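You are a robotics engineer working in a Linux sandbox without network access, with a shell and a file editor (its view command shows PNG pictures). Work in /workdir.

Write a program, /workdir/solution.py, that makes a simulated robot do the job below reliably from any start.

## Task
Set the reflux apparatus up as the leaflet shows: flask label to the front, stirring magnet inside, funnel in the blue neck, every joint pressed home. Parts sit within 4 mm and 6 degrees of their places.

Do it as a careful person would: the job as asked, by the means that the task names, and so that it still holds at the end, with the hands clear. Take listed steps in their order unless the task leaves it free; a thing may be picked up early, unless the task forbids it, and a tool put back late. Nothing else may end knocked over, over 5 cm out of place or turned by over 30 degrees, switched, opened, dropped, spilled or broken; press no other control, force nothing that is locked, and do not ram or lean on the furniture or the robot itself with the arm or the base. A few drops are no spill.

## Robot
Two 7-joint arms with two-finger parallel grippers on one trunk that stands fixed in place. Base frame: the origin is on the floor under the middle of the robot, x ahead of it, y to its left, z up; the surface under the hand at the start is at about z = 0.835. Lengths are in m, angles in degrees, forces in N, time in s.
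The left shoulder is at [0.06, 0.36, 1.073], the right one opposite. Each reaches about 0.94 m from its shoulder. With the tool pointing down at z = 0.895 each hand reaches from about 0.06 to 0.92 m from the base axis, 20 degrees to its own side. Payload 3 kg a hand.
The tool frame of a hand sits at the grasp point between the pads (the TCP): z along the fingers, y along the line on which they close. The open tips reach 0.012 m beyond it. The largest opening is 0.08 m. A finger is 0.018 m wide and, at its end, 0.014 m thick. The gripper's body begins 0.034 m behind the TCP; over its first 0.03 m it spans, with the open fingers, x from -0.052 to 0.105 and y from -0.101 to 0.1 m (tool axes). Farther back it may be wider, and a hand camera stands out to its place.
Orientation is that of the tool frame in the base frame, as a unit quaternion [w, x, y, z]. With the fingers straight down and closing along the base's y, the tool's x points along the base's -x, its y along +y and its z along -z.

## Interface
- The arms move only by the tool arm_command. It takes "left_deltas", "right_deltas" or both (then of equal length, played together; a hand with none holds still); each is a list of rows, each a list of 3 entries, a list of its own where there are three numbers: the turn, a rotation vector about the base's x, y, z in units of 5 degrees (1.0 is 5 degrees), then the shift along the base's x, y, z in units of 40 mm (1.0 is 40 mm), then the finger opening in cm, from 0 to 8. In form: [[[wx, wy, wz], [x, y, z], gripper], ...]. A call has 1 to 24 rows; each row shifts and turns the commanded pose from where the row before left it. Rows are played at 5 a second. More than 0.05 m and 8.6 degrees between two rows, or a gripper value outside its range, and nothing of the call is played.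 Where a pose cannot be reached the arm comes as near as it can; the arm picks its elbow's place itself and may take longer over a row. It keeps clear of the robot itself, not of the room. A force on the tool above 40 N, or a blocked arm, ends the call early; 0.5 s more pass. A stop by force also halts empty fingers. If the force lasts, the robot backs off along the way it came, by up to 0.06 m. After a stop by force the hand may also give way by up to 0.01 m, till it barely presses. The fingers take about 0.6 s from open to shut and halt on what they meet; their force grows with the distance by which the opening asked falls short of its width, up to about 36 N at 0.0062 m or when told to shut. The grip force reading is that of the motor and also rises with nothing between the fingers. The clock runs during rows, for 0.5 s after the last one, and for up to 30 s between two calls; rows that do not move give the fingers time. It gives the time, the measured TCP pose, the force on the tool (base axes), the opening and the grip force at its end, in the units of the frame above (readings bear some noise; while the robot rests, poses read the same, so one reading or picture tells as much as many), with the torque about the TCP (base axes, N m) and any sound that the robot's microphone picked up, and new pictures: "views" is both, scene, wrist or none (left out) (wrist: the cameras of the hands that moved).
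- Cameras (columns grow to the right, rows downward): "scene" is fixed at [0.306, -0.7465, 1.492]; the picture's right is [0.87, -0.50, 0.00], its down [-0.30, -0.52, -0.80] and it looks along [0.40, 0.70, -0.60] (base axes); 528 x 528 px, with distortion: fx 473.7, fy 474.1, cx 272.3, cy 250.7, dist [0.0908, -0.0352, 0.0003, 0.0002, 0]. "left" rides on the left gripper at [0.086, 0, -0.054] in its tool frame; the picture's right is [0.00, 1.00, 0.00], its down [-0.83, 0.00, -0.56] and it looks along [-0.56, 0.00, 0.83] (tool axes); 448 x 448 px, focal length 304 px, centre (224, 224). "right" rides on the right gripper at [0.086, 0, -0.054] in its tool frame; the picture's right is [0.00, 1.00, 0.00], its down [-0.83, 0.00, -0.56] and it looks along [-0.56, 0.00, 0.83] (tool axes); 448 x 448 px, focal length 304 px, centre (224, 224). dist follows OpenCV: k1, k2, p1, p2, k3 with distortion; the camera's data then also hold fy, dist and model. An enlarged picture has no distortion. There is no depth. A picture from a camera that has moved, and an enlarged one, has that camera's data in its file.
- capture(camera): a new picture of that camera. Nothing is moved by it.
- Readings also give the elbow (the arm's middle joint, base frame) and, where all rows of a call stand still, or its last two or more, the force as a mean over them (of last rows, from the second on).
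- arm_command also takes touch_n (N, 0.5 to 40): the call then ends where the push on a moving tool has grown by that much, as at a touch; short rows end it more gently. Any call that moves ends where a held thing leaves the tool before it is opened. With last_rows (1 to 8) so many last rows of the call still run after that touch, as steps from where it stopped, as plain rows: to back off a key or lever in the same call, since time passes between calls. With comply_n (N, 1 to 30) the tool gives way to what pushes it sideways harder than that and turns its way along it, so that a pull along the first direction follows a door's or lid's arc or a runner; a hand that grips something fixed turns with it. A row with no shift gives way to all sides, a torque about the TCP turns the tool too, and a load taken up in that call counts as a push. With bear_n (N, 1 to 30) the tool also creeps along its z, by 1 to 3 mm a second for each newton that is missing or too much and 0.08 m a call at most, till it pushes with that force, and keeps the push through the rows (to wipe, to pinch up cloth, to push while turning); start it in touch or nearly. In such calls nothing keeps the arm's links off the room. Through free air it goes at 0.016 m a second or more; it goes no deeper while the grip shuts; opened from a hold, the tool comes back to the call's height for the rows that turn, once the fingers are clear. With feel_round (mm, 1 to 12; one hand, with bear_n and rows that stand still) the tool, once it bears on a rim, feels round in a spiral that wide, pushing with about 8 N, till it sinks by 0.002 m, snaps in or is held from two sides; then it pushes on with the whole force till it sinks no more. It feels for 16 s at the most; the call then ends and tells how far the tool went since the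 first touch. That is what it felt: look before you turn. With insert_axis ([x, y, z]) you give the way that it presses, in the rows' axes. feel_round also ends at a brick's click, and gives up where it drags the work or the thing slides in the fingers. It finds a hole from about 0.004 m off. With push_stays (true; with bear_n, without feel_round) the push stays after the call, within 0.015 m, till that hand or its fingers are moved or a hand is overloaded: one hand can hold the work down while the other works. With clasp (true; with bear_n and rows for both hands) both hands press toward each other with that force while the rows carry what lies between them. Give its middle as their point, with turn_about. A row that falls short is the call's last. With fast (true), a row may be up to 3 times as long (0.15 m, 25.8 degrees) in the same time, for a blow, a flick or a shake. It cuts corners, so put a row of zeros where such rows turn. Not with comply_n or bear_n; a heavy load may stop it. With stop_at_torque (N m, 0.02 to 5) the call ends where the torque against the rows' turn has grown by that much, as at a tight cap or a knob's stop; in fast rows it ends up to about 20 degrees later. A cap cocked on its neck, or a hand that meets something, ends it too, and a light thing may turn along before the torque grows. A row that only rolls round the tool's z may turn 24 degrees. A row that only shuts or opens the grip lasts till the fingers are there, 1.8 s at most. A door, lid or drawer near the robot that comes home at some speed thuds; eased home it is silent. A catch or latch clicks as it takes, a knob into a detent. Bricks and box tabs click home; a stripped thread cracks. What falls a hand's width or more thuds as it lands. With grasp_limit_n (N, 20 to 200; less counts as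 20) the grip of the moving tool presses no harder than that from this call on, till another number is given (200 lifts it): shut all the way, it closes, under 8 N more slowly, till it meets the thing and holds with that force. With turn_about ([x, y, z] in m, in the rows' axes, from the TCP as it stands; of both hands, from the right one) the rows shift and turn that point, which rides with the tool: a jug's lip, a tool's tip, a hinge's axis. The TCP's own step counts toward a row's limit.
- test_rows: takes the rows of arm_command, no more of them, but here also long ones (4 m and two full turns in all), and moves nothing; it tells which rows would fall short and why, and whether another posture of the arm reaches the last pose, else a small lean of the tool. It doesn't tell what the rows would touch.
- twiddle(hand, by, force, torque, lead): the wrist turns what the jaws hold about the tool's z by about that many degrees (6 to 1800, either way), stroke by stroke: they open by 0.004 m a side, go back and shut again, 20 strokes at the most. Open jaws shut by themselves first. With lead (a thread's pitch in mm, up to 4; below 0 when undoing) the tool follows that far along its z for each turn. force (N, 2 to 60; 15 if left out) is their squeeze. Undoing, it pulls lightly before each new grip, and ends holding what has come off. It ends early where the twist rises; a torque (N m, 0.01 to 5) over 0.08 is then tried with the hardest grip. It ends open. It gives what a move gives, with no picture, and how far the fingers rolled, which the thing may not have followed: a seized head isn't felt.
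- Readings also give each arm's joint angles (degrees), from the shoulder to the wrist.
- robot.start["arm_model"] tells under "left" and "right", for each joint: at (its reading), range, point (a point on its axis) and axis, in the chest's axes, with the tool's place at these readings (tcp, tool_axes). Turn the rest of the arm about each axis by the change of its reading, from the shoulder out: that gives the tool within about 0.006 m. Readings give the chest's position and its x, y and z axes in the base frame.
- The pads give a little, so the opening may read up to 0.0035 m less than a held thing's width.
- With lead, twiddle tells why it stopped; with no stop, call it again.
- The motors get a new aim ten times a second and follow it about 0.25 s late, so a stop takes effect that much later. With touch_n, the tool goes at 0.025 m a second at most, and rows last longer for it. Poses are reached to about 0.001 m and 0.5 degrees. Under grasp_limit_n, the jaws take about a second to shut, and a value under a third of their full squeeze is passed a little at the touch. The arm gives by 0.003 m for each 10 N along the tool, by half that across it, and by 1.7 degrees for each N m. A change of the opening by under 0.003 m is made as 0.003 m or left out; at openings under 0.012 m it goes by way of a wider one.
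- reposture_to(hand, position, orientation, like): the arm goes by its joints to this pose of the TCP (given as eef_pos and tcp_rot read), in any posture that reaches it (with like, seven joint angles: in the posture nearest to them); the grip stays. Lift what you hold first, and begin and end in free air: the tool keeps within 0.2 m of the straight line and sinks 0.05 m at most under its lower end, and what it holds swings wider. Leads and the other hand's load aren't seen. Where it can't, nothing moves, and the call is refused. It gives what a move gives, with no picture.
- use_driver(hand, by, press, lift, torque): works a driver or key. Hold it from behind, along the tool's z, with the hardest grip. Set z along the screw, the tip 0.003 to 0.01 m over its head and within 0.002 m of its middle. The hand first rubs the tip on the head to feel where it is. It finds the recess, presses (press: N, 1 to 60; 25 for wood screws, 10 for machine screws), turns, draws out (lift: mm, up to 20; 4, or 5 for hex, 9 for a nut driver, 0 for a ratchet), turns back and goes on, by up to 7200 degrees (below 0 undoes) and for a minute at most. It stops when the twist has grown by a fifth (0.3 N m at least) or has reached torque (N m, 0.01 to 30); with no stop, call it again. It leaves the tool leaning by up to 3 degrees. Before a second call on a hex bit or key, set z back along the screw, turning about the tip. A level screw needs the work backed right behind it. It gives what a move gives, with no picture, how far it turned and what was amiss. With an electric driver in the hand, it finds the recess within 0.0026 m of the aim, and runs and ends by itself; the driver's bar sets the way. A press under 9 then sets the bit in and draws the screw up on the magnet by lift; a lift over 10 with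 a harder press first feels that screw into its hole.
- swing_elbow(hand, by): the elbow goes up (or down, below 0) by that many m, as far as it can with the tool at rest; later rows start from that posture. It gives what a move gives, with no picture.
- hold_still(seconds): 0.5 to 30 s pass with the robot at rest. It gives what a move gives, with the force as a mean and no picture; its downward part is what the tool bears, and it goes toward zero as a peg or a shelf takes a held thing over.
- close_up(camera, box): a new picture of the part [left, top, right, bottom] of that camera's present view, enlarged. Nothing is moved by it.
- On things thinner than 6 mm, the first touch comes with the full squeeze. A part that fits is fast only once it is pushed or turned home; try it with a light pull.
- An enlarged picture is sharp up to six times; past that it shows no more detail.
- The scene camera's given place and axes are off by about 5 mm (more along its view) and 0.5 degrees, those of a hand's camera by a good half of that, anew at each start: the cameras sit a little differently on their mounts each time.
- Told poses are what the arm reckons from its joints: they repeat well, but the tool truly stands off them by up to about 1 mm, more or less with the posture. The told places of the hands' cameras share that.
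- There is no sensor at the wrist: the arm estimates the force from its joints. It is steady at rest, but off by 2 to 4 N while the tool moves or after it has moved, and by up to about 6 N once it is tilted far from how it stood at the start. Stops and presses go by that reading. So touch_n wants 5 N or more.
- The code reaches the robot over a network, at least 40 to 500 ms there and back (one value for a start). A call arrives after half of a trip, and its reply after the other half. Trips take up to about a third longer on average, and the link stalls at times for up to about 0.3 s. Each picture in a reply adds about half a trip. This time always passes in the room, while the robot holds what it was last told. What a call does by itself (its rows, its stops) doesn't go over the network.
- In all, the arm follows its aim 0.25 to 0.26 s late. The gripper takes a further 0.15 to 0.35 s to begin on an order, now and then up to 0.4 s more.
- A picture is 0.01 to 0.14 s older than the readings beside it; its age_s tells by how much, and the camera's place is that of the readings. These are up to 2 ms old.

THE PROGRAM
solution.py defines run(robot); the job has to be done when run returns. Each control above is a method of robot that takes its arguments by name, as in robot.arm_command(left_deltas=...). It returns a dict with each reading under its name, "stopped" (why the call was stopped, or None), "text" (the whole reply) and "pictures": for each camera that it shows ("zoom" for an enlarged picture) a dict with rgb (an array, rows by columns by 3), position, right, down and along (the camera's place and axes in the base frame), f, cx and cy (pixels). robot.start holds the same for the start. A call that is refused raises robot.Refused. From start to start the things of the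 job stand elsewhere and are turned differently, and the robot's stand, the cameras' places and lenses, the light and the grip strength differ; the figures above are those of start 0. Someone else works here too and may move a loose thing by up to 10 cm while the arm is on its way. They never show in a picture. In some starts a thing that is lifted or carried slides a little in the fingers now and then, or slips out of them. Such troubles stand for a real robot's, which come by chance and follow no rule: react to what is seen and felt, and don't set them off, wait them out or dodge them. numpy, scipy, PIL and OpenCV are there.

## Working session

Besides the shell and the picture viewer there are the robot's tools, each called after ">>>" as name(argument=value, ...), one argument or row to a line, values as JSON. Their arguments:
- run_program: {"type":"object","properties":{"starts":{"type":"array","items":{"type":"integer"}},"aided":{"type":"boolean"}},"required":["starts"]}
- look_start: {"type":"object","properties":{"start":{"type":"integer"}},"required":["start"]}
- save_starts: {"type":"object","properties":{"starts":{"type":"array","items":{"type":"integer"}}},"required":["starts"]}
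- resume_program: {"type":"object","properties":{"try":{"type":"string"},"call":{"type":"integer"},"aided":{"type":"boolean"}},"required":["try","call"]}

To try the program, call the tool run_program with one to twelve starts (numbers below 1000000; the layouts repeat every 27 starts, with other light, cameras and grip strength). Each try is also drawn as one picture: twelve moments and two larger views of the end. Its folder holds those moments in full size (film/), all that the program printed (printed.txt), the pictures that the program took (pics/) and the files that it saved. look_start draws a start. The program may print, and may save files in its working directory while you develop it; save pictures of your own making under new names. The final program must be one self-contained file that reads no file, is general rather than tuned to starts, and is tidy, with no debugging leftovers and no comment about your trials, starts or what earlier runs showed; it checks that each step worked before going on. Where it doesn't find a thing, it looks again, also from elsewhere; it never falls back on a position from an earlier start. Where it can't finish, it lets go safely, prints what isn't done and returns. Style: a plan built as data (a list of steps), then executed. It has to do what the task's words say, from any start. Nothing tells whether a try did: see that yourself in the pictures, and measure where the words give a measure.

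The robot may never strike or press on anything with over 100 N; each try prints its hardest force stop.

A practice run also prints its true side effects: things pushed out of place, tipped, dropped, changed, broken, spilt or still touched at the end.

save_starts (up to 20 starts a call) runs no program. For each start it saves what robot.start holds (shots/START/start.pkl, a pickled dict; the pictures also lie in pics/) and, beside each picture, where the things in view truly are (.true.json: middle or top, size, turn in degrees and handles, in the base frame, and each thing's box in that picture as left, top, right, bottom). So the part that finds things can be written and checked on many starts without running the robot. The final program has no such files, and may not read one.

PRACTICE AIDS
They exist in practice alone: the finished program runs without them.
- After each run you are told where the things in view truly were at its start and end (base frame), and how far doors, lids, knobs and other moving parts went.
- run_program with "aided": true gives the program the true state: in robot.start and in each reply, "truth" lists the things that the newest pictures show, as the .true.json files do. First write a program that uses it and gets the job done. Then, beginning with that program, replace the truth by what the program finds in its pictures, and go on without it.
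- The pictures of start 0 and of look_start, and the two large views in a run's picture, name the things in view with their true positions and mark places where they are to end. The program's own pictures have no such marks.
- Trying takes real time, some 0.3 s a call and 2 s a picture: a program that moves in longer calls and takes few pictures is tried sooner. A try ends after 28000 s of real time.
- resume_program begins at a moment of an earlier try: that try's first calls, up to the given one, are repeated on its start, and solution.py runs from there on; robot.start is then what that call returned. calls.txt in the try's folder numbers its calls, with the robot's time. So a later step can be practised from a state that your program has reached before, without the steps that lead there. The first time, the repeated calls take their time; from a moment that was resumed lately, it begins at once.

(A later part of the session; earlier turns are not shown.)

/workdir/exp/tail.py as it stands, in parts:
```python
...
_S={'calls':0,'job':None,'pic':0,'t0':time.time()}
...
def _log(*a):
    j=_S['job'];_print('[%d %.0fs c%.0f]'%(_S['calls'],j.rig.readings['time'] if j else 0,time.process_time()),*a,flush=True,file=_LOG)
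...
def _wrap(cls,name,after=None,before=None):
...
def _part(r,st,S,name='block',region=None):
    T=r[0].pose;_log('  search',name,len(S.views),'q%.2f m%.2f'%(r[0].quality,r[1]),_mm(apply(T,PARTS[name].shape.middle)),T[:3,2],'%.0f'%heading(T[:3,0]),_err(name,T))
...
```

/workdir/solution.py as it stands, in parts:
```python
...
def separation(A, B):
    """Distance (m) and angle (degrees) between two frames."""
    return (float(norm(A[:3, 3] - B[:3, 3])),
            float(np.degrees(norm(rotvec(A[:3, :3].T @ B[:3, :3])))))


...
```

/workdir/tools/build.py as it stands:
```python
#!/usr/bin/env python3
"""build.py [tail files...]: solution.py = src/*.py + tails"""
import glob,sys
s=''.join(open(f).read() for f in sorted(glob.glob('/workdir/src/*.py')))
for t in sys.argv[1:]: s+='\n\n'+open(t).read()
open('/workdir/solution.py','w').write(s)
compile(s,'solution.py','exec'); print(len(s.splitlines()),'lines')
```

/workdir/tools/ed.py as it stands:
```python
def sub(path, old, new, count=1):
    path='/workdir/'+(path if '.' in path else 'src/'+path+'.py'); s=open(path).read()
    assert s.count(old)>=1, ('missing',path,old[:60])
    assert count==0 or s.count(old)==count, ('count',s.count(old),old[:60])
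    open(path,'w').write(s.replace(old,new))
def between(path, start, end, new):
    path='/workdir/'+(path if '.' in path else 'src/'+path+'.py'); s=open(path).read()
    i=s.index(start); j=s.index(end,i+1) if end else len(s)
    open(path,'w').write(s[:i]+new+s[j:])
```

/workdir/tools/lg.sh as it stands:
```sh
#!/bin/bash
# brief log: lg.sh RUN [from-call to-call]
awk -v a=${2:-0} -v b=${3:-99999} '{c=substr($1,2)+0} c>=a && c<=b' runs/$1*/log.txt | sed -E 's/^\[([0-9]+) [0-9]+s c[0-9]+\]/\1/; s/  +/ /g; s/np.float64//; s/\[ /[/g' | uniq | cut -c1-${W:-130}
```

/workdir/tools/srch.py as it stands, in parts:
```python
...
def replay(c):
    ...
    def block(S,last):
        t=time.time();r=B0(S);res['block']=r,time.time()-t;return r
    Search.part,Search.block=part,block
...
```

```bash
cd /workdir; sed -i 's/r=B0(S);/r=B0(S,last);/' tools/srch.py; sed -n 38,48p exp/tail.py | cut -c1-330; (OMP_NUM_THREADS=1 python3 -W ignore tools/dry.py g3 > /tmp/b1 2>&1 &  OMP_NUM_THREADS=1 python3 -W ignore tools/dry.py g7 >/tmp/b2 2>&1; wait; cat /tmp/b1 /tmp/b2) | cut -c1-900
```

```text
    _log('  refit',name,'q%.2f'%r.quality,_d(T@frame(p=PARTS[name].shape.middle),r.pose@frame(p=PARTS[name].shape.middle)),_err(name,r.pose));_overlay('refit_'+name+'_%.2f'%r.quality,views,PARTS[name].shape,r.pose)
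_wrap(None,'refit',_refit)
def _fup(r,st,name,T,views,others,shift):
    if len(views)>1: _log('  host',name,'q%.2f'%r.quality,np.array(r.by_view),_mm(r.pose[:3,3]-T[:3,3]),'%.1fd'%separation(T,r.pose)[1]);_overlay('host_'+name,views,PARTS[name].shape,r.pose,others)
_wrap(None,'fit_upright',_fup)
def _fh(r,st,j,views):
    T=j.held_pose();_log('  held',j.held.name,'q%.2f'%r,'tip',_mm(T[:3,3]-st[:3,3]),'%.1fd'%separation(T,st)[1],'w%.1f'%(j.rig.width(j.held.hand)*1e3),_err(j.held.name,T));_overlay('held_'+j.held.name,views,PARTS[j.held.name].shape,T)
_wrap(Bench,'fit_held',_fh,lambda j,*a:j.held_pose())
def _part(r,st,S,name='block',region=None):
    T=r[0].pose;_log('  search',name,len(S.views),'q%.2f m%.2f'%(r[0].quality,r[1]),_mm(apply(T,PARTS[name].shape.middle)),T[:3,2],'%.0f'%heading(T[:3,0]),_err(name,T))
_wrap(Search,'part',_part);_wrap(Search,'block',_part)
g3 OK 129s | take funn r4/1.0 put take cond r15/0.4 put dragr1 115mm1d | flas r35/0.3>r60/0.0 | take dial l23/1.3S put take dial l13/0.3 >l105/0.0 | magn r0/1.0>r0/0.0 | take adap r8/1.3S put take adap r0/0.5 >r90/0.2 | slee r0/0.3>r0/0.1 | ther l16/0.0>l15/0.0 | funn r45/0.4>r45/0.0 | nudge stop 1.9 9mm60d take stop r2/0.3 >r75/0.3 | cond r15/0.4>r75/0.0 | dryi r15/0.9>r105/0.0 | bung r2/0.3>r75/0.4 |
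g7 OK 117s | take flas l16/0.6 put take funn r7/0.9 put dragr0 106mm0d | flas l0/0.1>l0/0.0 | dial l15/0.9>l90/0.0 | magn r0/1.0>r0/0.0 | adap r0/0.4>r90/0.4 | slee r0/0.3>r0/0.1 | ther l14/0.0>l15/0.0 | funn r46/0.6>r45/0.0 | nudge stop 2.0 40mm15d take stop r2/0.2 >r75/0.1 | nudge cond 1.9 49mm45d take cond r9/0.3 put take cond r0/0.6 >r90/0.1 | dryi r0/0.4>r90/0.0 | bung r2/0.2>r75/0.2 |
```

```bash
cd /workdir; grep -n -A12 '^def _wrap' exp/tail.py | cut -c1-200
```

```text
19:def _wrap(cls,name,after=None,before=None):
20-    f=getattr(cls,name) if cls else globals()[name]
21-    def g(*a,**k):
22-        st=before(*a,**k) if before else None
23-        r=f(*a,**k)
24-        if after: after(r,st,*a,**k)
25-        return r
26-    if cls: setattr(cls,name,g)
27-    else: globals()[name]=g
28-def _call(r,st,rig,control,**k):
29-    _S['calls']+=1
30-    if r.get('stopped'): _log('  STOP',control,r['stopped'][:18]+r['stopped'][40:].replace('on the tool changed by as much as was asked','TOUCH').split('; the comma')[0][:90],{h:r[h+'_ft_force'] fo
31-    if r.get('heard'): _log('  HEARD',r['heard'])
```

```bash
cd /workdir; cat > /tmp/e4.py <<'E'
exec(open('/workdir/tools/ed.py').read())
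sub('exp/tail.py',"_wrap(Search,'block',_part)","_wrap(Search,'block',lambda r,st,S,last:_part(r,st,S))")
sub('exp/tail.py',"    if len(views)>1: _log('  host'","    if len(views)>1 and not _S.get('roll'): _log('  host'")
sub('exp/tail.py',"_wrap(None,'fit_upright',_fup)","""_wrap(None,'fit_upright',_fup)
def _br(r,st,name,fit,*a):
    _S['roll']=0
    if name=='flask' and r is not fit: _log('  rolled flask q%.2f>%.2f %.1fd'%(fit.quality,r.quality,separation(fit.pose,r.pose)[1]))
_wrap(None,'best_roll',_br,lambda *a:_S.update(roll=1))""")
E
python3 /tmp/e4.py; python3 tools/build.py exp/tail.py; rm -f resume.txt; python3 -m pyflakes solution.py 2>/dev/null | head; df -h /workdir | tail -1; du -sh runs; cp -r src src_bak_B
```

```text
3111 lines
/dev/vda        252G  7.3G   74G   9% /
5.8G	runs
```

>>> run_program(
  starts=[54,55,56,57,58,59,60,61,62,63,64,65],
  aided=true,
)

```text
start 54: the program ran to its end; ended at 2112 s after 1285 calls; force stops 0; side effects: none; picture: runs/038_start54/film.png
truly, at the start (base frame, m): heating block middle [0.813, -0.082, 0.864], turned -76.0 degrees; stirring magnet middle [0.625, -0.39, 0.868], turned -90.0 degrees; dial thermometer middle [0.787, 0.189, 0.852], turned 51.0 degrees; three-neck flask middle [0.619, 0.145, 0.884], turned 91.0 degrees; thermometer adaptor middle [0.652, 0.049, 0.845], turned 61.0 degrees; rubber sleeve middle [0.628, -0.342, 0.872], turned -89.0 degrees; stem thermometer middle [0.776, 0.301, 0.925], turned -90.0 degrees; dropping funnel middle [0.733, -0.21, 0.917], turned -90.0 degrees; funnel stopper middle [0.685, -0.137, 0.845], turned 171.0 degrees; coil condenser middle [0.588, -0.153, 0.848], turned -55.0 degrees; drying tube middle [0.797, -0.362, 0.847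], turned -81.0 degrees; vented bung middle [0.622, 0.016, 0.845], turned 96.0 degrees; bench balance tare key middle [0.703, 0.521, 0.939], slid to -0.0 (shut 0.0, open 0.002)
truly, at the end (base frame, m): heating block middle [0.737, 0.001, 0.864], turned -91.0 degrees; stirring magnet middle [0.73, 0.015, 0.851], turned 123.0 degrees; dial thermometer middle [0.679, -0.05, 0.886], turned 99.0 degrees; three-neck flask middle [0.739, 0.001, 0.911], turned -90.0 degrees; thermometer adaptor middle [0.739, -0.037, 0.968], turned 69.0 degrees; rubber sleeve middle [0.739, -0.037, 0.992], turned -56.0 degrees; stem thermometer middle [0.739, -0.037, 0.96], turned -50.0 degrees; dropping funnel middle [0.736, 0.039, 1.014], turned -92.0 degrees; funnel stopper middle [0.739, 0.039, 1.08], turned -139.0 degrees; coil condenser middle [0.748, 0.001, 1.035], turned -92.0 degrees; drying tube middle [0.739, 0.001, 1.143], turned -113.0 degrees; vented bung middle [0.739, 0.001, 1.189], turned 91.0 degrees
truly, parts that move: bench balance tare key slides from 0 (shut) to 2 (open) mm: -0 at the start, -0 to -0 on the way, -0 at the end; weighing drawer slides from 0 (shut) to 350 (open) mm: 0 at the start, 0 to 0 on the way, 0 at the end; spares drawer slides from 0 (shut) to 350 (open) mm: 0 at the start, 0 to 0 on the way, 0 at the end

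start 55: the program ran to its end; ended at 1936 s after 1129 calls; force stops 0; side effects: none; picture: runs/038_start55/film.png
truly, at the start (base frame, m): heating block middle [0.792, -0.078, 0.864], turned -13.0 degrees; stirring magnet middle [0.626, -0.415, 0.868], turned -90.0 degrees; dial thermometer middle [0.905, 0.073, 0.852], turned 133.0 degrees; three-neck flask middle [0.736, 0.113, 0.884], turned -105.0 degrees; thermometer adaptor middle [0.674, -0.134, 0.845], turned 19.0 degrees; rubber sleeve middle [0.622, -0.356, 0.872], turned -97.0 degrees; stem thermometer middle [0.776, 0.251, 0.925], turned -90.0 degrees; dropping funnel middle [0.725, -0.192, 0.904], turned -80.0 degrees; funnel stopper middle [0.783, -0.193, 0.847], turned 74.0 degrees; coil condenser middle [0.826, -0.413, 0.848], turned 142.0 degrees; drying tube middle [0.851, -0.189, 0.847], turned -66.0 degrees; vented bung middle [0.852, -0.27, 0.845], turned -5.0 degrees
truly, at the end (base frame, m): heating block middle [0.677, -0.011, 0.864], turned -88.0 degrees; dial thermometer middle [0.623, -0.064, 0.886], turned 117.0 degrees; three-neck flask middle [0.679, -0.011, 0.911], turned -89.0 degrees; thermometer adaptor middle [0.68, -0.049, 0.968], turned -90.0 degrees; rubber sleeve middle [0.68, -0.049, 0.992], turned -19.0 degrees; stem thermometer middle [0.68, -0.049, 0.96], turned -102.0 degrees; dropping funnel middle [0.676, 0.027, 1.014], turned -89.0 degrees; funnel stopper middle [0.678, 0.027, 1.08], turned -134.0 degrees; coil condenser middle [0.688, -0.011, 1.035], turned -90.0 degrees; drying tube middle [0.679, -0.011, 1.143], turned -93.0 degrees; vented bung middle [0.679, -0.011, 1.189], turned -96.0 degrees; bench balance tare key middle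 [0.703, 0.471, 0.939], slid to -0.0 (shut 0.0, open 0.002)
truly, parts that move: bench balance tare key slides from 0 (shut) to 2 (open) mm: -0 at the start, -0 to -0 on the way, -0 at the end; weighing drawer slides from 0 (shut) to 350 (open) mm: 0 at the start, 0 to 0 on the way, 0 at the end; spares drawer slides from 0 (shut) to 350 (open) mm: 0 at the start, 0 to 0 on the way, 0 at the end

start 56: the program ran to its end; ended at 1809 s after 1142 calls; force stops 0; side effects: none; picture: runs/038_start56/film.png
truly, at the start (base frame, m): heating block middle [0.766, -0.129, 0.864], turned 83.0 degrees; stirring magnet middle [0.624, -0.415, 0.868], turned -116.0 degrees; dial thermometer middle [0.839, 0.244, 0.852], turned 55.0 degrees; three-neck flask middle [0.693, 0.05, 0.884], turned -173.0 degrees; thermometer adaptor middle [0.79, -0.381, 0.845], turned 147.0 degrees; rubber sleeve middle [0.632, -0.461, 0.872], turned -11.0 degrees; stem thermometer middle [0.776, 0.151, 0.925], turned -90.0 degrees; dropping funnel middle [0.733, -0.36, 0.917], turned -90.0 degrees; funnel stopper middle [0.602, -0.265, 0.845], turned -72.0 degrees; coil condenser middle [0.683, -0.49, 0.918], turned -11.0 degrees; drying tube middle [0.585, -0.371, 0.847], turned -87.0 degrees; vented bung middle [0.807, -0.44, 0.845], turned 63.0 degrees; bench balance tare key middle [0.703, 0.371, 0.939], slid to -0.0 (shut 0.0, open 0.002)
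truly, at the end (base frame, m): heating block middle [0.652, -0.104, 0.864], turned -90.0 degrees; stirring magnet middle [0.653, -0.107, 0.851], turned 97.0 degrees; dial thermometer middle [0.597, -0.156, 0.886], turned 120.0 degrees; three-neck flask middle [0.654, -0.104, 0.911], turned -91.0 degrees; thermometer adaptor middle [0.654, -0.142, 0.968], turned -60.0 degrees; rubber sleeve middle [0.654, -0.142, 0.992], turned -128.0 degrees; stem thermometer middle [0.654, -0.142, 0.96], turned -109.0 degrees; dropping funnel middle [0.652, -0.066, 1.014], turned -91.0 degrees; funnel stopper middle [0.654, -0.066, 1.08], turned -48.0 degrees; coil condenser middle [0.663, -0.104, 1.035], turned -91.0 degrees; drying tube middle [0.654, -0.104, 1.143], turned -51.0 degrees; vented bung middle [0.654, -0.104, 1.189], turned -69.0 degrees; bench balance tare key middle [0.703, 0.371, 0.939], slid to -0.0 (shut 0.0, open 0.002)
truly, parts that move: bench balance tare key slides from 0 (shut) to 2 (open) mm: -0 at the start, -0 to -0 on the way, -0 at the end; spares drawer slides from 0 (shut) to 350 (open) mm: 0 at the start, 0 to 0 on the way, 0 at the end; weighing drawer slides from 0 (shut) to 350 (open) mm: 0 at the start, 0 to 0 on the way, 0 at the end

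start 57: the program ran to its end; ended at 2030 s after 1176 calls; force stops 0; side effects: none; picture: runs/038_start57/film.png
truly, at the start (base frame, m): heating block middle [0.795, -0.07, 0.864], turned -90.0 degrees; stirring magnet middle [0.679, -0.307, 0.868], turned 132.0 degrees; dial thermometer middle [0.827, 0.21, 0.852], turned 105.0 degrees; three-neck flask middle [0.751, 0.104, 0.884], turned 179.0 degrees; thermometer adaptor middle [0.87, -0.416, 0.845], turned -93.0 degrees; rubber sleeve middle [0.659, -0.413, 0.872], turned 150.0 degrees; stem thermometer middle [0.826, 0.251, 0.925], turned -90.0 degrees; dropping funnel middle [0.788, -0.17, 0.849], turned 68.0 degrees; funnel stopper middle [0.717, -0.328, 0.845], turned -175.0 degrees; coil condenser middle [0.685, -0.098, 0.848], turned 164.0 degrees; drying tube middle [0.852, -0.253, 0.847], turned -111.0 degrees; vented bung middle [0.726, -0.251, 0.845], turned -142.0 degrees; bench balance tare key middle [0.753, 0.471, 0.939], slid to -0.0 (shut 0.0, open 0.002)
truly, at the end (base frame, m): heating block middle [0.692, -0.044, 0.864], turned -91.0 degrees; stirring magnet middle [0.695, -0.044, 0.851], turned -95.0 degrees; dial thermometer middle [0.635, -0.094, 0.886], turned 46.0 degrees; three-neck flask middle [0.694, -0.044, 0.911], turned -91.0 degrees; thermometer adaptor middle [0.693, -0.083, 0.968], turned -71.0 degrees; rubber sleeve middle [0.693, -0.083, 0.992], turned -64.0 degrees; stem thermometer middle [0.693, -0.083, 0.96], turned -93.0 degrees; dropping funnel middle [0.692, -0.006, 1.014], turned -91.0 degrees; funnel stopper middle [0.695, -0.006, 1.08], turned -7.0 degrees; coil condenser middle [0.703, -0.044, 1.035], turned -90.0 degrees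; drying tube middle [0.694, -0.044, 1.143], turned -84.0 degrees; vented bung middle [0.694, -0.044, 1.189], turned -76.0 degrees; bench balance tare key middle [0.753, 0.471, 0.939], slid to -0.0 (shut 0.0, open 0.002)
truly, parts that move: bench balance tare key slides from 0 (shut) to 2 (open) mm: -0 at the start, -0 to -0 on the way, -0 at the end; weighing drawer slides from 0 (shut) to 350 (open) mm: 0 at the start, 0 to 0 on the way, 0 at the end; spares drawer slides from 0 (shut) to 350 (open) mm: 0 at the start, 0 to 0 on the way, 0 at the end

start 58: the program ran to its end; ended at 516 s after 235 calls; force stops 0; side effects: none; picture: runs/038_start58/film.png
truly, at the start (base frame, m): heating block middle [0.944, 0.099, 0.864], turned -88.0 degrees; stirring magnet middle [0.616, -0.377, 0.868], turned -9.0 degrees; dial thermometer middle [0.818, 0.274, 0.852], turned -64.0 degrees; three-neck flask middle [0.689, 0.032, 0.884], turned -128.0 degrees; thermometer adaptor middle [0.785, -0.313, 0.845], turned 66.0 degrees; rubber sleeve middle [0.629, -0.482, 0.872], turned -9.0 degrees; stem thermometer middle [0.776, 0.201, 0.925], turned -90.0 degrees; dropping funnel middle [0.733, -0.31, 0.917], turned -90.0 degrees; funnel stopper middle [0.643, -0.188, 0.845], turned -42.0 degrees; coil condenser middle [0.777, -0.158, 0.848], turned -21.0 degrees; drying tube middle [0.665, -0.35, 0.847], turned -87.0 degrees; vented bung middle [0.631, -0.096, 0.845], turned 25.0 degrees; bench balance tare key middle [0.703, 0.421, 0.939], slid to -0.0 (shut 0.0, open 0.002); bench balance middle [0.83, 0.505, 0.918], turned -90.0 degrees
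truly, at the end (base frame, m): heating block middle [0.975, 0.167, 0.864], turned -86.0 degrees; stirring magnet middle [0.616, -0.377, 0.868], turned -9.0 degrees; dial thermometer middle [0.818, 0.274, 0.852], turned -64.0 degrees; thermometer adaptor middle [0.785, -0.313, 0.845], turned 66.0 degrees; rubber sleeve middle [0.629, -0.482, 0.872], turned -9.0 degrees; stem thermometer middle [0.607, 0.041, 0.84], turned -89.0 degrees; dropping funnel middle [0.733, -0.31, 0.917], turned -90.0 degrees; funnel stopper middle [0.643, -0.188, 0.845], turned -42.0 degrees; coil condenser middle [0.73, -0.193, 0.848], turned -120.0 degrees; drying tube middle [0.665, -0.35, 0.847], turned -87.0 degrees; vented bung middle [0.631, -0.096, 0.845], turned 25.0 degrees
truly, parts that move: bench balance tare key slides from 0 (shut) to 2 (open) mm: -0 at the start, -0 to -0 on the way, -0 at the end; weighing drawer slides from 0 (shut) to 350 (open) mm: 0 at the start, 0 to 0 on the way, 0 at the end; spares drawer slides from 0 (shut) to 350 (open) mm: 0 at the start, 0 to 0 on the way, 0 at the end
Not done, because the block cannot be moved: set the heating

start 59: the program ran to its end; ended at 1810 s after 1033 calls; force stops 0; side effects: none; picture: runs/038_start59/film.png
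truly, at the start (base frame, m): heating block middle [0.743, -0.03, 0.864], turned -90.0 degrees; stirring magnet middle [0.614, -0.293, 0.868], turned -69.0 degrees; dial thermometer middle [0.712, 0.074, 0.852], turned 60.0 degrees; three-neck flask middle [0.685, 0.214, 0.884], turned -26.0 degrees; thermometer adaptor middle [0.622, 0.061, 0.845], turned -14.0 degrees; rubber sleeve middle [0.625, -0.348, 0.872], turned -114.0 degrees; stem thermometer middle [0.776, 0.301, 0.925], turned -90.0 degrees; dropping funnel middle [0.58, -0.249, 0.862], turned 49.0 degrees; funnel stopper middle [0.606, -0.07, 0.846], turned -7.0 degrees; coil condenser middle [0.782, -0.152, 0.918], turned -8.0 degrees; drying tube middle [0.605, -0.023, 0.847], turned -33.0 degrees; vented bung middle [0.816, 0.089, 0.845], turned 126.0 degrees; bench balance tare key middle [0.703, 0.521, 0.939], slid to -0.0 (shut 0.0, open 0.002); leaflet middle [0.989, -0.244, 0.968], turned -87.0 degrees
truly, at the end (base frame, m): heating block middle [0.751, 0.023, 0.864], turned -90.0 degrees; stirring magnet middle [0.761, 0.009, 0.852], turned -6.0 degrees; dial thermometer middle [0.694, -0.029, 0.886], turned 125.0 degrees; three-neck flask middle [0.753, 0.022, 0.912], turned -92.0 degrees; thermometer adaptor middle [0.752, -0.016, 0.969], turned -132.0 degrees; rubber sleeve middle [0.752, -0.016, 0.993], turned -74.0 degrees; stem thermometer middle [0.752, -0.016, 0.961], turned 178.0 degrees; dropping funnel middle [0.752, 0.06, 1.015], turned -90.0 degrees; funnel stopper middle [0.754, 0.06, 1.081], turned -142.0 degrees; coil condenser middle [0.859, -0.072, 0.847], turned 1.0 degrees; drying tube middle [0.605, -0.023, 0.847], turned -33.0 degrees
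truly, parts that move: bench balance tare key slides from 0 (shut) to 2 (open) mm: -0 at the start, -0 to -0 on the way, -0 at the end; weighing drawer slides from 0 (shut) to 350 (open) mm: 0 at the start, 0 to 0 on the way, 0 at the end; spares drawer slides from 0 (shut) to 350 (open) mm: 0 at the start, 0 to 0 on the way, 0 at the end
Not done, because the fingers cannot get at the condenser: c

start 60: the program ran to its end; ended at 1793 s after 1158 calls; force stops 1, the hardest at 40 N; side effects: none; picture: runs/038_start60/film.png
truly, at the start (base frame, m): heating block middle [0.609, -0.167, 0.864], turned 175.0 degrees; stirring magnet middle [0.625, -0.54, 0.868], turned -90.0 degrees; dial thermometer middle [0.847, -0.034, 0.852], turned 139.0 degrees; three-neck flask middle [0.658, 0.024, 0.884], turned -152.0 degrees; thermometer adaptor middle [0.79, -0.383, 0.845], turned 24.0 degrees; rubber sleeve middle [0.623, -0.502, 0.872], turned -90.0 degrees; stem thermometer middle [0.776, 0.151, 0.925], turned -90.0 degrees; dropping funnel middle [0.711, -0.285, 0.904], turned 82.0 degrees; funnel stopper middle [0.722, -0.206, 0.845], turned 138.0 degrees; coil condenser middle [0.858, -0.305, 0.848], turned 25.0 degrees; drying tube middle [0.767, -0.287, 0.847], turned -28.0 degrees; vented bung middle [0.83, -0.439, 0.845], turned 92.0 degrees; bench balance tare key middle [0.703, 0.371, 0.939], slid to -0.0 (shut 0.0, open 0.002)
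truly, at the end (base frame, m): heating block middle [0.64, -0.08, 0.864], turned -92.0 degrees; stirring magnet middle [0.635, -0.065, 0.851], turned -104.0 degrees; dial thermometer middle [0.582, -0.129, 0.886], turned -99.0 degrees; three-neck flask middle [0.642, -0.08, 0.911], turned -92.0 degrees; thermometer adaptor middle [0.641, -0.118, 0.968], turned -121.0 degrees; rubber sleeve middle [0.641, -0.118, 0.992], turned -144.0 degrees; stem thermometer middle [0.641, -0.118, 0.96], turned 129.0 degrees; dropping funnel middle [0.64, -0.041, 1.014], turned -94.0 degrees; funnel stopper middle [0.643, -0.042, 1.08], turned -59.0 degrees; coil condenser middle [0.651, -0.08, 1.035], turned -93.0 degrees; drying tube middle [0.642, -0.08, 1.143], turned -96.0 degrees; vented bung middle [0.642, -0.08, 1.189], turned -161.0 degrees; bench balance tare key middle [0.703, 0.371, 0.939], slid to -0.0 (shut 0.0, open 0.002)
truly, parts that move: bench balance tare key slides from 0 (shut) to 2 (open) mm: -0 at the start, -0 to -0 on the way, -0 at the end; spares drawer slides from 0 (shut) to 350 (open) mm: 0 at the start, 0 to 0 on the way, 0 at the end; weighing drawer slides from 0 (shut) to 350 (open) mm: 0 at the start, 0 to 0 on the way, 0 at the end

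start 61: the program ran to its end; ended at 1078 s after 560 calls; force stops 1, the hardest at 40 N; side effects: none; picture: runs/038_start61/film.png
truly, at the start (base frame, m): heating block middle [0.743, -0.03, 0.864], turned -90.0 degrees; stirring magnet middle [0.625, -0.39, 0.868], turned -90.0 degrees; dial thermometer middle [0.898, 0.124, 0.852], turned -63.0 degrees; three-neck flask middle [0.697, 0.14, 0.884], turned -25.0 degrees; thermometer adaptor middle [0.625, -0.118, 0.845], turned -86.0 degrees; rubber sleeve middle [0.621, -0.333, 0.872], turned -98.0 degrees; stem thermometer middle [0.776, 0.301, 0.925], turned -90.0 degrees; dropping funnel middle [0.739, -0.136, 0.85], turned -107.0 degrees; funnel stopper middle [0.782, -0.225, 0.845], turned -88.0 degrees; coil condenser middle [0.857, -0.19, 0.848], turned -179.0 degrees; drying tube middle [0.684, -0.4, 0.847], turned 97.0 degrees; vented bung middle [0.604, -0.077, 0.845], turned 46.0 degrees; leaflet middle [1.009, -0.23, 0.968], turned -90.0 degrees
truly, at the end (base frame, m): heating block middle [0.678, 0.047, 0.864], turned -91.0 degrees; stirring magnet middle [0.625, -0.39, 0.868], turned -90.0 degrees; dial thermometer middle [0.954, 0.199, 0.845], turned -178.0 degrees; three-neck flask middle [0.771, 0.226, 0.876], turned 93.0 degrees; thermometer adaptor middle [0.625, -0.118, 0.845], turned -86.0 degrees; rubber sleeve middle [0.621, -0.333, 0.872], turned -98.0 degrees; stem thermometer middle [0.776, 0.301, 0.925], turned -90.0 degrees; dropping funnel middle [0.813, -0.36, 0.85], turned -180.0 degrees; funnel stopper middle [0.782, -0.225, 0.845], turned -88.0 degrees; coil condenser middle [0.857, -0.19, 0.848], turned -179.0 degrees; drying tube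 middle [0.684, -0.4, 0.847], turned 97.0 degrees; vented bung middle [0.603, -0.076, 0.845], turned 78.0 degrees; bench balance tare key middle [0.703, 0.521, 0.939], slid to -0.0 (shut 0.0, open 0.002)
truly, parts that move: bench balance tare key slides from 0 (shut) to 2 (open) mm: -0 at the start, -0 to -0 on the way, -0 at the end; weighing drawer slides from 0 (shut) to 350 (open) mm: 0 at the start, 0 to 0 on the way, 0 at the end; spares drawer slides from 0 (shut) to 350 (open) mm: 0 at the start, 0 to 0 on the way, 0 at the end
Not done, because something is in the way at the flask: flas

start 62: the program ran to its end; ended at 1652 s after 1055 calls; force stops 1, the hardest at 40 N; side effects: none; picture: runs/038_start62/film.png
truly, at the start (base frame, m): heating block middle [0.683, -0.011, 0.864], turned -152.0 degrees; stirring magnet middle [0.675, -0.39, 0.868], turned -90.0 degrees; dial thermometer middle [0.655, 0.252, 0.852], turned -23.0 degrees; three-neck flask middle [0.792, 0.178, 0.902], turned -118.0 degrees; thermometer adaptor middle [0.835, -0.341, 0.845], turned 64.0 degrees; rubber sleeve middle [0.678, -0.302, 0.872], turned -106.0 degrees; stem thermometer middle [0.826, 0.301, 0.925], turned -90.0 degrees; dropping funnel middle [0.789, -0.137, 0.849], turned -61.0 degrees; funnel stopper middle [0.856, -0.061, 0.845], turned 79.0 degrees; coil condenser middle [0.613, -0.326, 0.848], turned -176.0 degrees; drying tube middle [0.72, -0.14, 0.847], turned -18.0 degrees; vented bung middle [0.683, -0.137, 0.845], turned -78.0 degrees
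truly, at the end (base frame, m): heating block middle [0.686, 0.027, 0.864], turned -92.0 degrees; stirring magnet middle [0.688, 0.044, 0.851], turned -79.0 degrees; dial thermometer middle [0.628, -0.022, 0.886], turned 89.0 degrees; three-neck flask middle [0.688, 0.027, 0.911], turned -91.0 degrees; thermometer adaptor middle [0.687, -0.011, 0.968], turned -121.0 degrees; rubber sleeve middle [0.687, -0.011, 0.992], turned -4.0 degrees; stem thermometer middle [0.687, -0.011, 0.96], turned -112.0 degrees; dropping funnel middle [0.686, 0.065, 1.014], turned -91.0 degrees; funnel stopper middle [0.688, 0.065, 1.08], turned -79.0 degrees; coil condenser middle [0.697, 0.027, 1.035], turned -91.0 degrees; drying tube middle [0.688, 0.027, 1.143], turned -167.0 degrees; vented bung middle [0.688, 0.027, 1.189], turned -80.0 degrees
truly, parts that move: bench balance tare key slides from 0 (shut) to 2 (open) mm: -0 at the start, -0 to -0 on the way, -0 at the end; weighing drawer slides from 0 (shut) to 350 (open) mm: 0 at the start, 0 to 0 on the way, 0 at the end; spares drawer slides from 0 (shut) to 350 (open) mm: 0 at the start, 0 to 0 on the way, 0 at the end

start 63: the program ran to its end; ended at 1728 s after 1143 calls; force stops 0; side effects: none; picture: runs/038_start63/film.png
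truly, at the start (base frame, m): heating block middle [0.799, -0.06, 0.864], turned -179.0 degrees; stirring magnet middle [0.625, -0.44, 0.868], turned -90.0 degrees; dial thermometer middle [0.605, -0.055, 0.852], turned 129.0 degrees; three-neck flask middle [0.697, 0.115, 0.884], turned -133.0 degrees; thermometer adaptor middle [0.821, -0.181, 0.845], turned 81.0 degrees; rubber sleeve middle [0.616, -0.382, 0.872], turned -79.0 degrees; stem thermometer middle [0.776, 0.251, 0.925], turned -90.0 degrees; dropping funnel middle [0.738, -0.188, 0.849], turned 75.0 degrees; funnel stopper middle [0.66, -0.393, 0.846], turned 134.0 degrees; coil condenser middle [0.835, -0.457, 0.848], turned -57.0 degrees; drying tube middle [0.782, -0.389, 0.847], turned -91.0 degrees; vented bung middle [0.843, -0.313, 0.845], turned -7.0 degrees; bench balance tare key middle [0.703, 0.471, 0.939], slid to -0.0 (shut 0.0, open 0.002)
truly, at the end (base frame, m): heating block middle [0.715, -0.041, 0.864], turned -91.0 degrees; stirring magnet middle [0.717, -0.04, 0.851], turned -93.0 degrees; dial thermometer middle [0.658, -0.093, 0.886], turned 72.0 degrees; three-neck flask middle [0.717, -0.041, 0.911], turned -90.0 degrees; thermometer adaptor middle [0.717, -0.079, 0.968], turned -110.0 degrees; rubber sleeve middle [0.717, -0.079, 0.992], turned -66.0 degrees; stem thermometer middle [0.717, -0.079, 0.96], turned 172.0 degrees; dropping funnel middle [0.715, -0.003, 1.014], turned -90.0 degrees; funnel stopper middle [0.717, -0.003, 1.08], turned -164.0 degrees; coil condenser middle [0.726, -0.041, 1.035], turned -92.0 degrees; drying tube middle [0.717, -0.041, 1.143], turned -85.0 degrees; vented bung middle [0.717, -0.041, 1.189], turned -110.0 degrees; bench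 balance tare key middle [0.703, 0.471, 0.939], slid to -0.0 (shut 0.0, open 0.002)
truly, parts that move: bench balance tare key slides from 0 (shut) to 2 (open) mm: -0 at the start, -0 to -0 on the way, -0 at the end; weighing drawer slides from 0 (shut) to 350 (open) mm: 0 at the start, 0 to 0 on the way, 0 at the end; spares drawer slides from 0 (shut) to 350 (open) mm: 0 at the start, 0 to 0 on the way, 0 at the end

start 64: the program ran to its end; ended at 1949 s after 1269 calls; force stops 0; side effects: none; picture: runs/038_start64/film.png
truly, at the start (base frame, m): heating block middle [0.823, -0.092, 0.864], turned 93.0 degrees; stirring magnet middle [0.632, -0.421, 0.868], turned -172.0 degrees; dial thermometer middle [0.853, 0.25, 0.852], turned -163.0 degrees; three-neck flask middle [0.793, 0.061, 0.884], turned -18.0 degrees; thermometer adaptor middle [0.584, -0.435, 0.845], turned -128.0 degrees; rubber sleeve middle [0.625, -0.294, 0.872], turned -59.0 degrees; stem thermometer middle [0.776, 0.251, 0.925], turned -90.0 degrees; dropping funnel middle [0.737, -0.202, 0.849], turned -82.0 degrees; funnel stopper middle [0.569, -0.227, 0.845], turned 157.0 degrees; coil condenser middle [0.821, -0.313, 0.848], turned 148.0 degrees; drying tube middle [0.629, -0.167, 0.847], turned -37.0 degrees; vented bung middle [0.698, -0.1, 0.845], turned 174.0 degrees; bench balance tare key middle [0.703, 0.471, 0.939], slid to -0.0 (shut 0.0, open 0.002); bench balance middle [0.83, 0.555, 0.918], turned -90.0 degrees
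truly, at the end (base frame, m): heating block middle [0.758, -0.103, 0.864], turned -98.0 degrees; stirring magnet middle [0.758, -0.105, 0.851], turned 86.0 degrees; dial thermometer middle [0.696, -0.146, 0.886], turned 38.0 degrees; three-neck flask middle [0.759, -0.104, 0.911], turned -97.0 degrees; thermometer adaptor middle [0.755, -0.141, 0.968], turned -133.0 degrees; rubber sleeve middle [0.755, -0.141, 0.992], turned 93.0 degrees; stem thermometer middle [0.755, -0.141, 0.96], turned -47.0 degrees; dropping funnel middle [0.762, -0.066, 1.014], turned -98.0 degrees; funnel stopper middle [0.764, -0.066, 1.08], turned -168.0 degrees; coil condenser middle [0.768, -0.105, 1.035], turned -99.0 degrees; drying tube middle [0.759, -0.104, 1.143], turned 152.0 degrees; vented bung middle [0.759, -0.104, 1.189], turned 169.0 degrees; bench balance tare key middle [0.703, 0.471, 0.939], slid to -0.0 (shut 0.0, open 0.002)
truly, parts that move: bench balance tare key slides from 0 (shut) to 2 (open) mm: -0 at the start, -0 to -0 on the way, -0 at the end; weighing drawer slides from 0 (shut) to 350 (open) mm: 0 at the start, 0 to 0 on the way, 0 at the end; spares drawer slides from 0 (shut) to 350 (open) mm: 0 at the start, 0 to 0 on the way, 0 at the end

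start 65: the program ran to its end; ended at 1454 s after 1014 calls; force stops 0; side effects: none; picture: runs/038_start65/film.png
truly, at the start (base frame, m): heating block middle [0.644, -0.056, 0.864], turned -175.0 degrees; stirring magnet middle [0.625, -0.39, 0.868], turned -90.0 degrees; dial thermometer middle [0.586, 0.139, 0.852], turned -137.0 degrees; three-neck flask middle [0.722, 0.175, 0.902], turned -62.0 degrees; thermometer adaptor middle [0.699, 0.055, 0.845], turned 61.0 degrees; rubber sleeve middle [0.62, -0.309, 0.872], turned -77.0 degrees; stem thermometer middle [0.776, 0.301, 0.925], turned -90.0 degrees; dropping funnel middle [0.733, -0.21, 0.917], turned -90.0 degrees; funnel stopper middle [0.677, -0.226, 0.847], turned 105.0 degrees; coil condenser middle [0.823, 0.0, 0.848], turned 36.0 degrees; drying tube middle [0.824, -0.36, 0.847], turned 134.0 degrees; vented bung middle [0.827, -0.311, 0.845], turned 1.0 degrees; bench balance tare key middle [0.703, 0.521, 0.939], slid to -0.0 (shut 0.0, open 0.002)
truly, at the end (base frame, m): heating block middle [0.637, -0.031, 0.864], turned -89.0 degrees; stirring magnet middle [0.639, -0.032, 0.851], turned 88.0 degrees; dial thermometer middle [0.582, -0.085, 0.886], turned 100.0 degrees; three-neck flask middle [0.639, -0.031, 0.911], turned -89.0 degrees; rubber sleeve middle [0.639, -0.069, 0.992], turned 108.0 degrees; stem thermometer middle [0.639, -0.069, 0.96], turned -50.0 degrees; dropping funnel middle [0.636, 0.007, 1.014], turned -90.0 degrees; coil condenser middle [0.648, -0.031, 1.035], turned -90.0 degrees; drying tube middle [0.639, -0.031, 1.143], turned -72.0 degrees; vented bung middle [0.639, -0.031, 1.189], turned -78.0 degrees; bench balance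 tare key middle [0.703, 0.521, 0.939], slid to -0.0 (shut 0.0, open 0.002)
truly, parts that move: bench balance tare key slides from 0 (shut) to 2 (open) mm: -0 at the start, -0 to -0 on the way, -0 at the end; weighing drawer slides from 0 (shut) to 350 (open) mm: 0 at the start, 0 to 0 on the way, 0 at the end; spares drawer slides from 0 (shut) to 350 (open) mm: 0 at the start, 0 to 0 on the way, 0 at the end
```

```bash
cd /workdir; for s in 54 55 56 57 58 59 60 61 62 63 64 65; do echo "== $s $(grep END runs/038_start$s/log.txt | cut -c1-80)"; grep -E '!!|40 N' runs/038_start$s/log.txt | sed -E 's/^\[([0-9]+) [0-9]+s c[0-9]+\]/\1/; s/  +/ /g; s/!! //; s/Trouble //; s/the //g' | cut -c1-50 | awk '{k=$0; sub(/^[0-9]+ /,"",k); if(k==p) n++; else {if(n) printf "(x%d)",n+1; printf "; %s",$0; n=0}; p=k} END{if(n) printf "(x%d)",n+1; print ""}' | cut -c1-700; done
```

```text
== 54 [1285 2112s c391] END real 2891s open 0 rss 297
; 542 Replan plan no longer fits; 823 condenser has slipped out of fingers
== 55 [1129 1936s c398] END real 2820s open 0 rss 294
; 719 Replan plan no longer fits(x2)
== 56 [1142 1809s c433] END real 2865s open 0 rss 291

== 57 [1176 2030s c415] END real 2877s open 0 rss 294
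; 300 Replan plan no longer fits(x2); 958 NoWay left hand finds no free way
== 58 [235 516s c272] END real 1607s open 0 rss 294
; 216 block is not where it was; 229 block cannot be moved(x7); 229 Not done, because block cannot be moved: set h
== 59 [1033 1810s c617] END real 3027s open 1 rss 294
; 244 flask has slipped out of fingers; 560 NoWay left hand finds no free way; 833 Replan plan no longer fits(x3); 959 Hemmed fingers cannot get at condenser(x5); 1028 Not done, because fingers cannot get at conde
== 60 [1158 1793s c401] END real 2776s open 0 rss 296
; 329 dial is not where it was; 380 NoWay left hand finds no free way; 743 STOP arm_command stopped in row 3 ( on tool pa
== 61 [560 1078s c473] END real 2277s open 0 rss 288
; 71 left arm was stopped on its way (stopped (left ; 71 flask has slipped out of fingers; 373 flask has moved; 386 fingers missed flask(x2); 453 Replan plan no longer fits; 453 Hemmed fingers cannot get at dial; 476 something is in way at flask(x2); 527 STOP arm_command stopped in row 3 (on tool pas; 529 something is in way at flask(x2); 552 Not done, because something is in way at flask
== 62 [1055 1652s c426] END real 2754s open 0 rss 294
; 123 flask is not where it was; 435 NoWay left hand finds no free way; 797 STOP arm_command stopped in row 5 ( on tool pa
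== 63 [1142 1728s c370] END real 2676s open 0 rss 297
; 419 NoWay reposture_to was refused (it found no wa; 580 Replan plan no longer fits(x4)
== 64 [1269 1949s c383] END real 2862s open 0 rss 290

== 65 [1014 1454s c347] END real 2533s open 0 rss 292
; 177 NoWay right hand finds no free way
```

```bash
cd /workdir; W=140 tools/lg.sh 038_start58 70 240 | grep -v ' refit '; echo; W=140 tools/lg.sh 038_start61 70 600 | grep -vE ' refit | gw ' | head -90
```

```text
75 search funnel 3 q0.53 m0.35 [733.2 -309.8 918.5] [-0. 0. 1.] 179 err[0 0 2] yaw-1
75 STEP set the heating block up
75 goal [755. -29.8 835.7] ['flask', 'condenser']
75 take flask right tilt49 cost0.22 key(False, 63, (75.0)) open50
88 held flask q0.72 tip [-1.6 2.8 -14.3] 5.4d w29.9 err[0 -1 -1]
88 put_down flask [660. 290.2 835.7]
119 search flask 3 q0.81 m0.51 [660.4 290.4 902.4] [0. -0. 1.] 179 err[-1 0 0] yaw-0
119 take condenser right tilt6 cost0.43 key(False, 36, (75.0)) open50
137 held condenser q0.81 tip [0.6 0. -0.9] 0.3d w29.0 err[0 0 0]
137 put_down condenser [662.7 -143. 850.5]
164 search condenser 3 q0.72 m0.59 [730.4 -192.9 848.8] [0.87 -0.5 -0. ] 60 err[0 0 1]
164 take thermometer right tilt89 cost0.54 key(False, 37, 0) open26
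181 held thermometer q0.57 tip [0.1 0.3 0.1] 0.5d w5.1 err[-1 -1 -1]
181 put_down thermometer [610. -46.2 847.4]
211 search thermometer 3 q0.90 m0.59 [606.8 41.3 840.4] [-0.01 1. 0.02] -3 err[0 0 0]
211 drag left 3.33 228.7mm 2.5d
216 !! Trouble the block is not where it was
229 host block q0.78 [0.77 0.7 0.85] [0. 0. -0.] 0.8d
229 search block 3 q0.78 m0.78 [975.4 167. 863.6] [-0. -0. 1.] -177 err[0 0 0] yaw-1
229 goal [755. -29.8 835.7] []
229 !! Trouble the block cannot be moved
229 goal [755. -29.8 835.7] []
229 !! Trouble the block cannot be moved
229 goal [755. -29.8 835.7] []
229 !! Trouble the block cannot be moved
229 goal [755. -29.8 835.7] []
229 !! Trouble the block cannot be moved
229 goal [755. -29.8 835.7] []
229 !! Trouble the block cannot be moved
229 goal [755. -29.8 835.7] []
229 !! Trouble the block cannot be moved
229 goal [755. -29.8 835.7] []
229 !! Trouble the block cannot be moved
229 !! Not done, because the block cannot be moved: set the heating block up; flask into the block, label to the front; dial thermometer int
235 END real 1607s open 0 rss 294

70 held flask q0.60 tip [-0.7 1.8 -0.6] 0.8d w19.7 err[0 1 0]
70 put_down flask [660.5 389.8 835.6]
71 STOP reposture_to stopped (left hand the tool {}
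71 !! Trouble the left arm was stopped on its way (stopped (left hand): the held thing left the tool; the commanded pose is now the measured
71 !! Trouble the flask has slipped out of the fingers
84 search flask 3 q0.37 m0.28 [804.1 148.3 886.4] [-0.21 -0.98 -0.03] -14 err[-17 -6 9]
96 search flask 6 q0.38 m0.28 [803.6 147.4 885.6] [-0.21 -0.98 -0.03] -14 err[-17 -7 9]
166 search flask 14 q0.50 m0.35 [804.4 145. 888.6] [-0.13 -0.98 0.13] -4 err[-17 -9 12]
187 search flask 3 q0.48 m0.23 [822.1 149.9 882.8] [0.55 -0.83 -0.11] 41 err[1 -4 6]
201 search flask 6 q0.39 m0.27 [807.2 146.8 886.8] [-0.06 -1. 0.08] -1 err[-14 -7 10]
201 goal [675.5 49.8 835.6] ['funnel']
201 take funnel right tilt6 cost0.78 key(False, 125, (75.0)) open40
222 held funnel q0.62 tip [-0.2 -0.1 0.8] 0.5d w19.0 err[0 0 0]
222 put_down funnel [810.5 -290.7 850.6]
242 search funnel 3 q0.82 m0.71 [812.5 -360.5 850.3] [0. -1. -0.] 0 err[0 0 0]
242 drag right 2.07 106.4mm 0.2d
258 STEP flask into the block, label to the front
332 search flask 14 q0.47 m0.35 [819.8 148.9 885.4] [0.54 -0.84 -0.03] 35 err[-1 -5 8]
352 search flask 3 q0.45 m0.19 [821.8 149.5 883.7] [0.54 -0.84 0.01] 32 err[1 -4 7]
364 search flask 6 q0.44 m0.30 [821.2 149.5 884.9] [0.55 -0.84 -0.06] 37 err[0 -4 8]
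364 take flask left tilt17 cost1.04 key(False, 179, (150.0)) open28
371 rolled flask q0.37>0.43 19.1d
373 rolled flask q0.48>0.62 11.3d
373 !! Trouble the flask has moved
375 take flask left tilt14 cost1.44 key(False, 177, (135.0)) open40
380 rolled flask q0.44>0.47 18.0d
383 rolled flask q0.44>0.49 17.1d
386 !! Trouble the fingers missed the flask
402 search flask 3 q0.42 m0.13 [822.2 149. 882.7] [0.56 -0.83 -0.04] 37 err[1 -5 6]
419 search flask 6 q0.42 m0.28 [820.6 149.6 886.1] [0.55 -0.83 -0.03] 36 err[0 -4 9]
419 take flask left tilt16 cost1.83 key(False, 176, (150.0)) open28
432 !! Trouble the fingers missed the flask
447 search flask 3 q0.49 m0.32 [820.9 149.9 885.4] [0.57 -0.82 -0.07] 40 err[0 -4 8]
447 take flask left tilt15 cost2.48 key(False, 179, (150.0)) open28
453 !! Replan the plan no longer fits
453 !! Hemmed the fingers cannot get at the dial
466 search dial 3 q0.78 m0.69 [953.8 199.2 845.2] [-0.04 0.98 0.17] -89 err[0 0 0]
466 nudge flask left 1.85 3 10.0mm 15.0d
473 rolled flask q0.34>0.38 13.6d
475 STOP arm_command stopped in row 2 (TOUCH {'left': [-2.1, 1.3, -0.3]}
476 !! Trouble something is in the way at the flask
491 search flask 3 q0.71 m0.50 [813.3 176.5 877.2] [0.64 -0.63 -0.43] 137 err[1 0 0]
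491 nudge flask left 1.87 4 0.0mm 45.0d
501 STOP arm_command stopped in row 2 (TOUCH {'left': [-0.9, -0.6, 1.0]}
502 !! Trouble something is in the way at the flask
517 search flask 3 q0.70 m0.51 [795.4 201.6 876.8] [0.68 -0.6 -0.43] 138 err[1 0 0]
517 nudge flask left 1.86 6 19.8mm 45.0d
527 STOP arm_command stopped in row 3 (on the tool passed its limit at 40 N (the readings are from after the stop) {'left': [-1.1, 0.1, 1.2]
528 STOP arm_command stopped in row 2 (TOUCH {'left': [-0.9, -0.7, -0.2]}
529 !! Trouble something is in the way at the flask
542 search flask 3 q0.70 m0.51 [772.4 226.2 875.4] [0.91 0.05 -0.41] -177 err[1 0 -1]
542 nudge flask left 0.34 5 20.0mm 30.0d
551 STOP arm_command stopped in row 7 (TOUCH {'left': [1.0, 1.6, 0.8]}
552 !! Trouble something is in the way at the flask
552 !! Not done, because something is in the way at the flask: flask into the block, label to the front; dial thermometer into the block's w
560 END real 2277s open 0 rss 288
```

```bash
cd /workdir; W=150 tools/lg.sh 038_start64 70 1300 | grep -E 'STEP|drag|goal|host (block|flask)|rolled|STOP|felt|lined|refit block|HEARD.*pop|press_again' | grep -v 'rolled flask q0.[345]' | cut -c1-110 | head -70
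```

```text
149 drag right 2.61 62.5mm 134.3d
162 refit block q0.70 0.6mm 0.1d err[-1 0 0] yaw-0
164 refit block q0.75 1.0mm 0.4d err[-2 1 0] yaw-1
174 refit block q0.88 7.0mm 7.6d err[2 0 0] yaw-0
174 drag right 2.12 34.9mm 51.1d
179 refit block q0.73 0.7mm 0.4d err[1 0 0] yaw+0
181 refit block q0.76 0.9mm 0.4d err[1 1 0] yaw-0
189 refit block q0.83 4.3mm 5.5d err[1 0 0] yaw-0
189 drag right 1.18 3.9mm 6.0d
196 refit block q0.72 0.7mm 0.3d err[2 0 0] yaw-0
198 refit block q0.84 0.6mm 0.2d err[2 0 0] yaw-0
205 refit block q0.72 2.7mm 1.4d err[2 0 0] yaw+0
205 STEP flask into the block, label to the front
290 host block q0.79 [0.79 0.8 ] [-0.4 0.1 -0.2] 0.1d
292 lined right tilt44 cost0.00 keyNone open52
311 STEP dial thermometer into the block's well
390 host block q0.76 [0.72 0.66 0.88 0.84] [0.5 -0.1 0.5] 0.2d
392 lined left tilt45 cost0.00 keyNone open52
405 STEP stirring magnet into the flask
443 host flask q0.69 [0.75 0.63 0.68 0.59] [-0.2 -0.6 -0.4] 0.3d
445 lined right tilt1 cost0.04 keyNone open30
460 STEP adaptor into the red neck
536 host flask q0.67 [0.69 0.6 0.67 0.7 ] [0.4 0.3 0.2] 0.1d
538 lined right tilt91 cost0.16 keyNone open41
557 STEP sleeve onto the adaptor
595 lined right tilt2 cost0.25 keyNone open38
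601 STOP arm_command stopped in row 3 ( TOUCH {'right': [-0.8, 0.3, -2.2]}
602 felt tip-seat [-3.2 -1.2 0.8] 1.0d
608 HEARD pop
632 press_again flask True
632 STEP stem thermometer through the sleeve
689 lined left tilt46 cost0.00 keyNone open27
704 HEARD snap, pop, pop
737 press_again flask True
759 press_again flask True
781 press_again adaptor True
781 STEP funnel into the blue neck
818 host flask q0.63 [0.64 0.72 0.56 0.65] [4.6 -1.3 0.4] 6.1d
830 host flask q0.64 [0.58 0.64 0.65 0.72] [-0.1 0.1 -0.1] 0.2d
832 lined right tilt45 cost0.00 keyNone open40
848 STEP stopper into the funnel
926 lined right tilt91 cost0.12 keyNone open44
939 HEARD pop
942 press_again flask False
942 STEP condenser into the middle neck
1052 host flask q0.66 [0.68 0.76 0.57 0.72] [-0. -0.2 -0.6] 0.0d
1066 host flask q0.67 [0.57 0.72 0.69 0.76] [-0. 0. 0.1] 0.0d
1068 lined right tilt73 cost0.02 keyNone open41
1085 STEP drying tube onto the condenser
1133 lined left tilt59 cost0.00 keyNone open45
1146 HEARD snap, pop
1150 press_again flask False
1175 press_again condenser True
1175 STEP bung into the drying tube
1218 lined left tilt91 cost0.32 keyNone open34
1234 HEARD snap, pop
1238 press_again flask False
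1262 press_again condenser True
1262 STEP every joint pressed home
```

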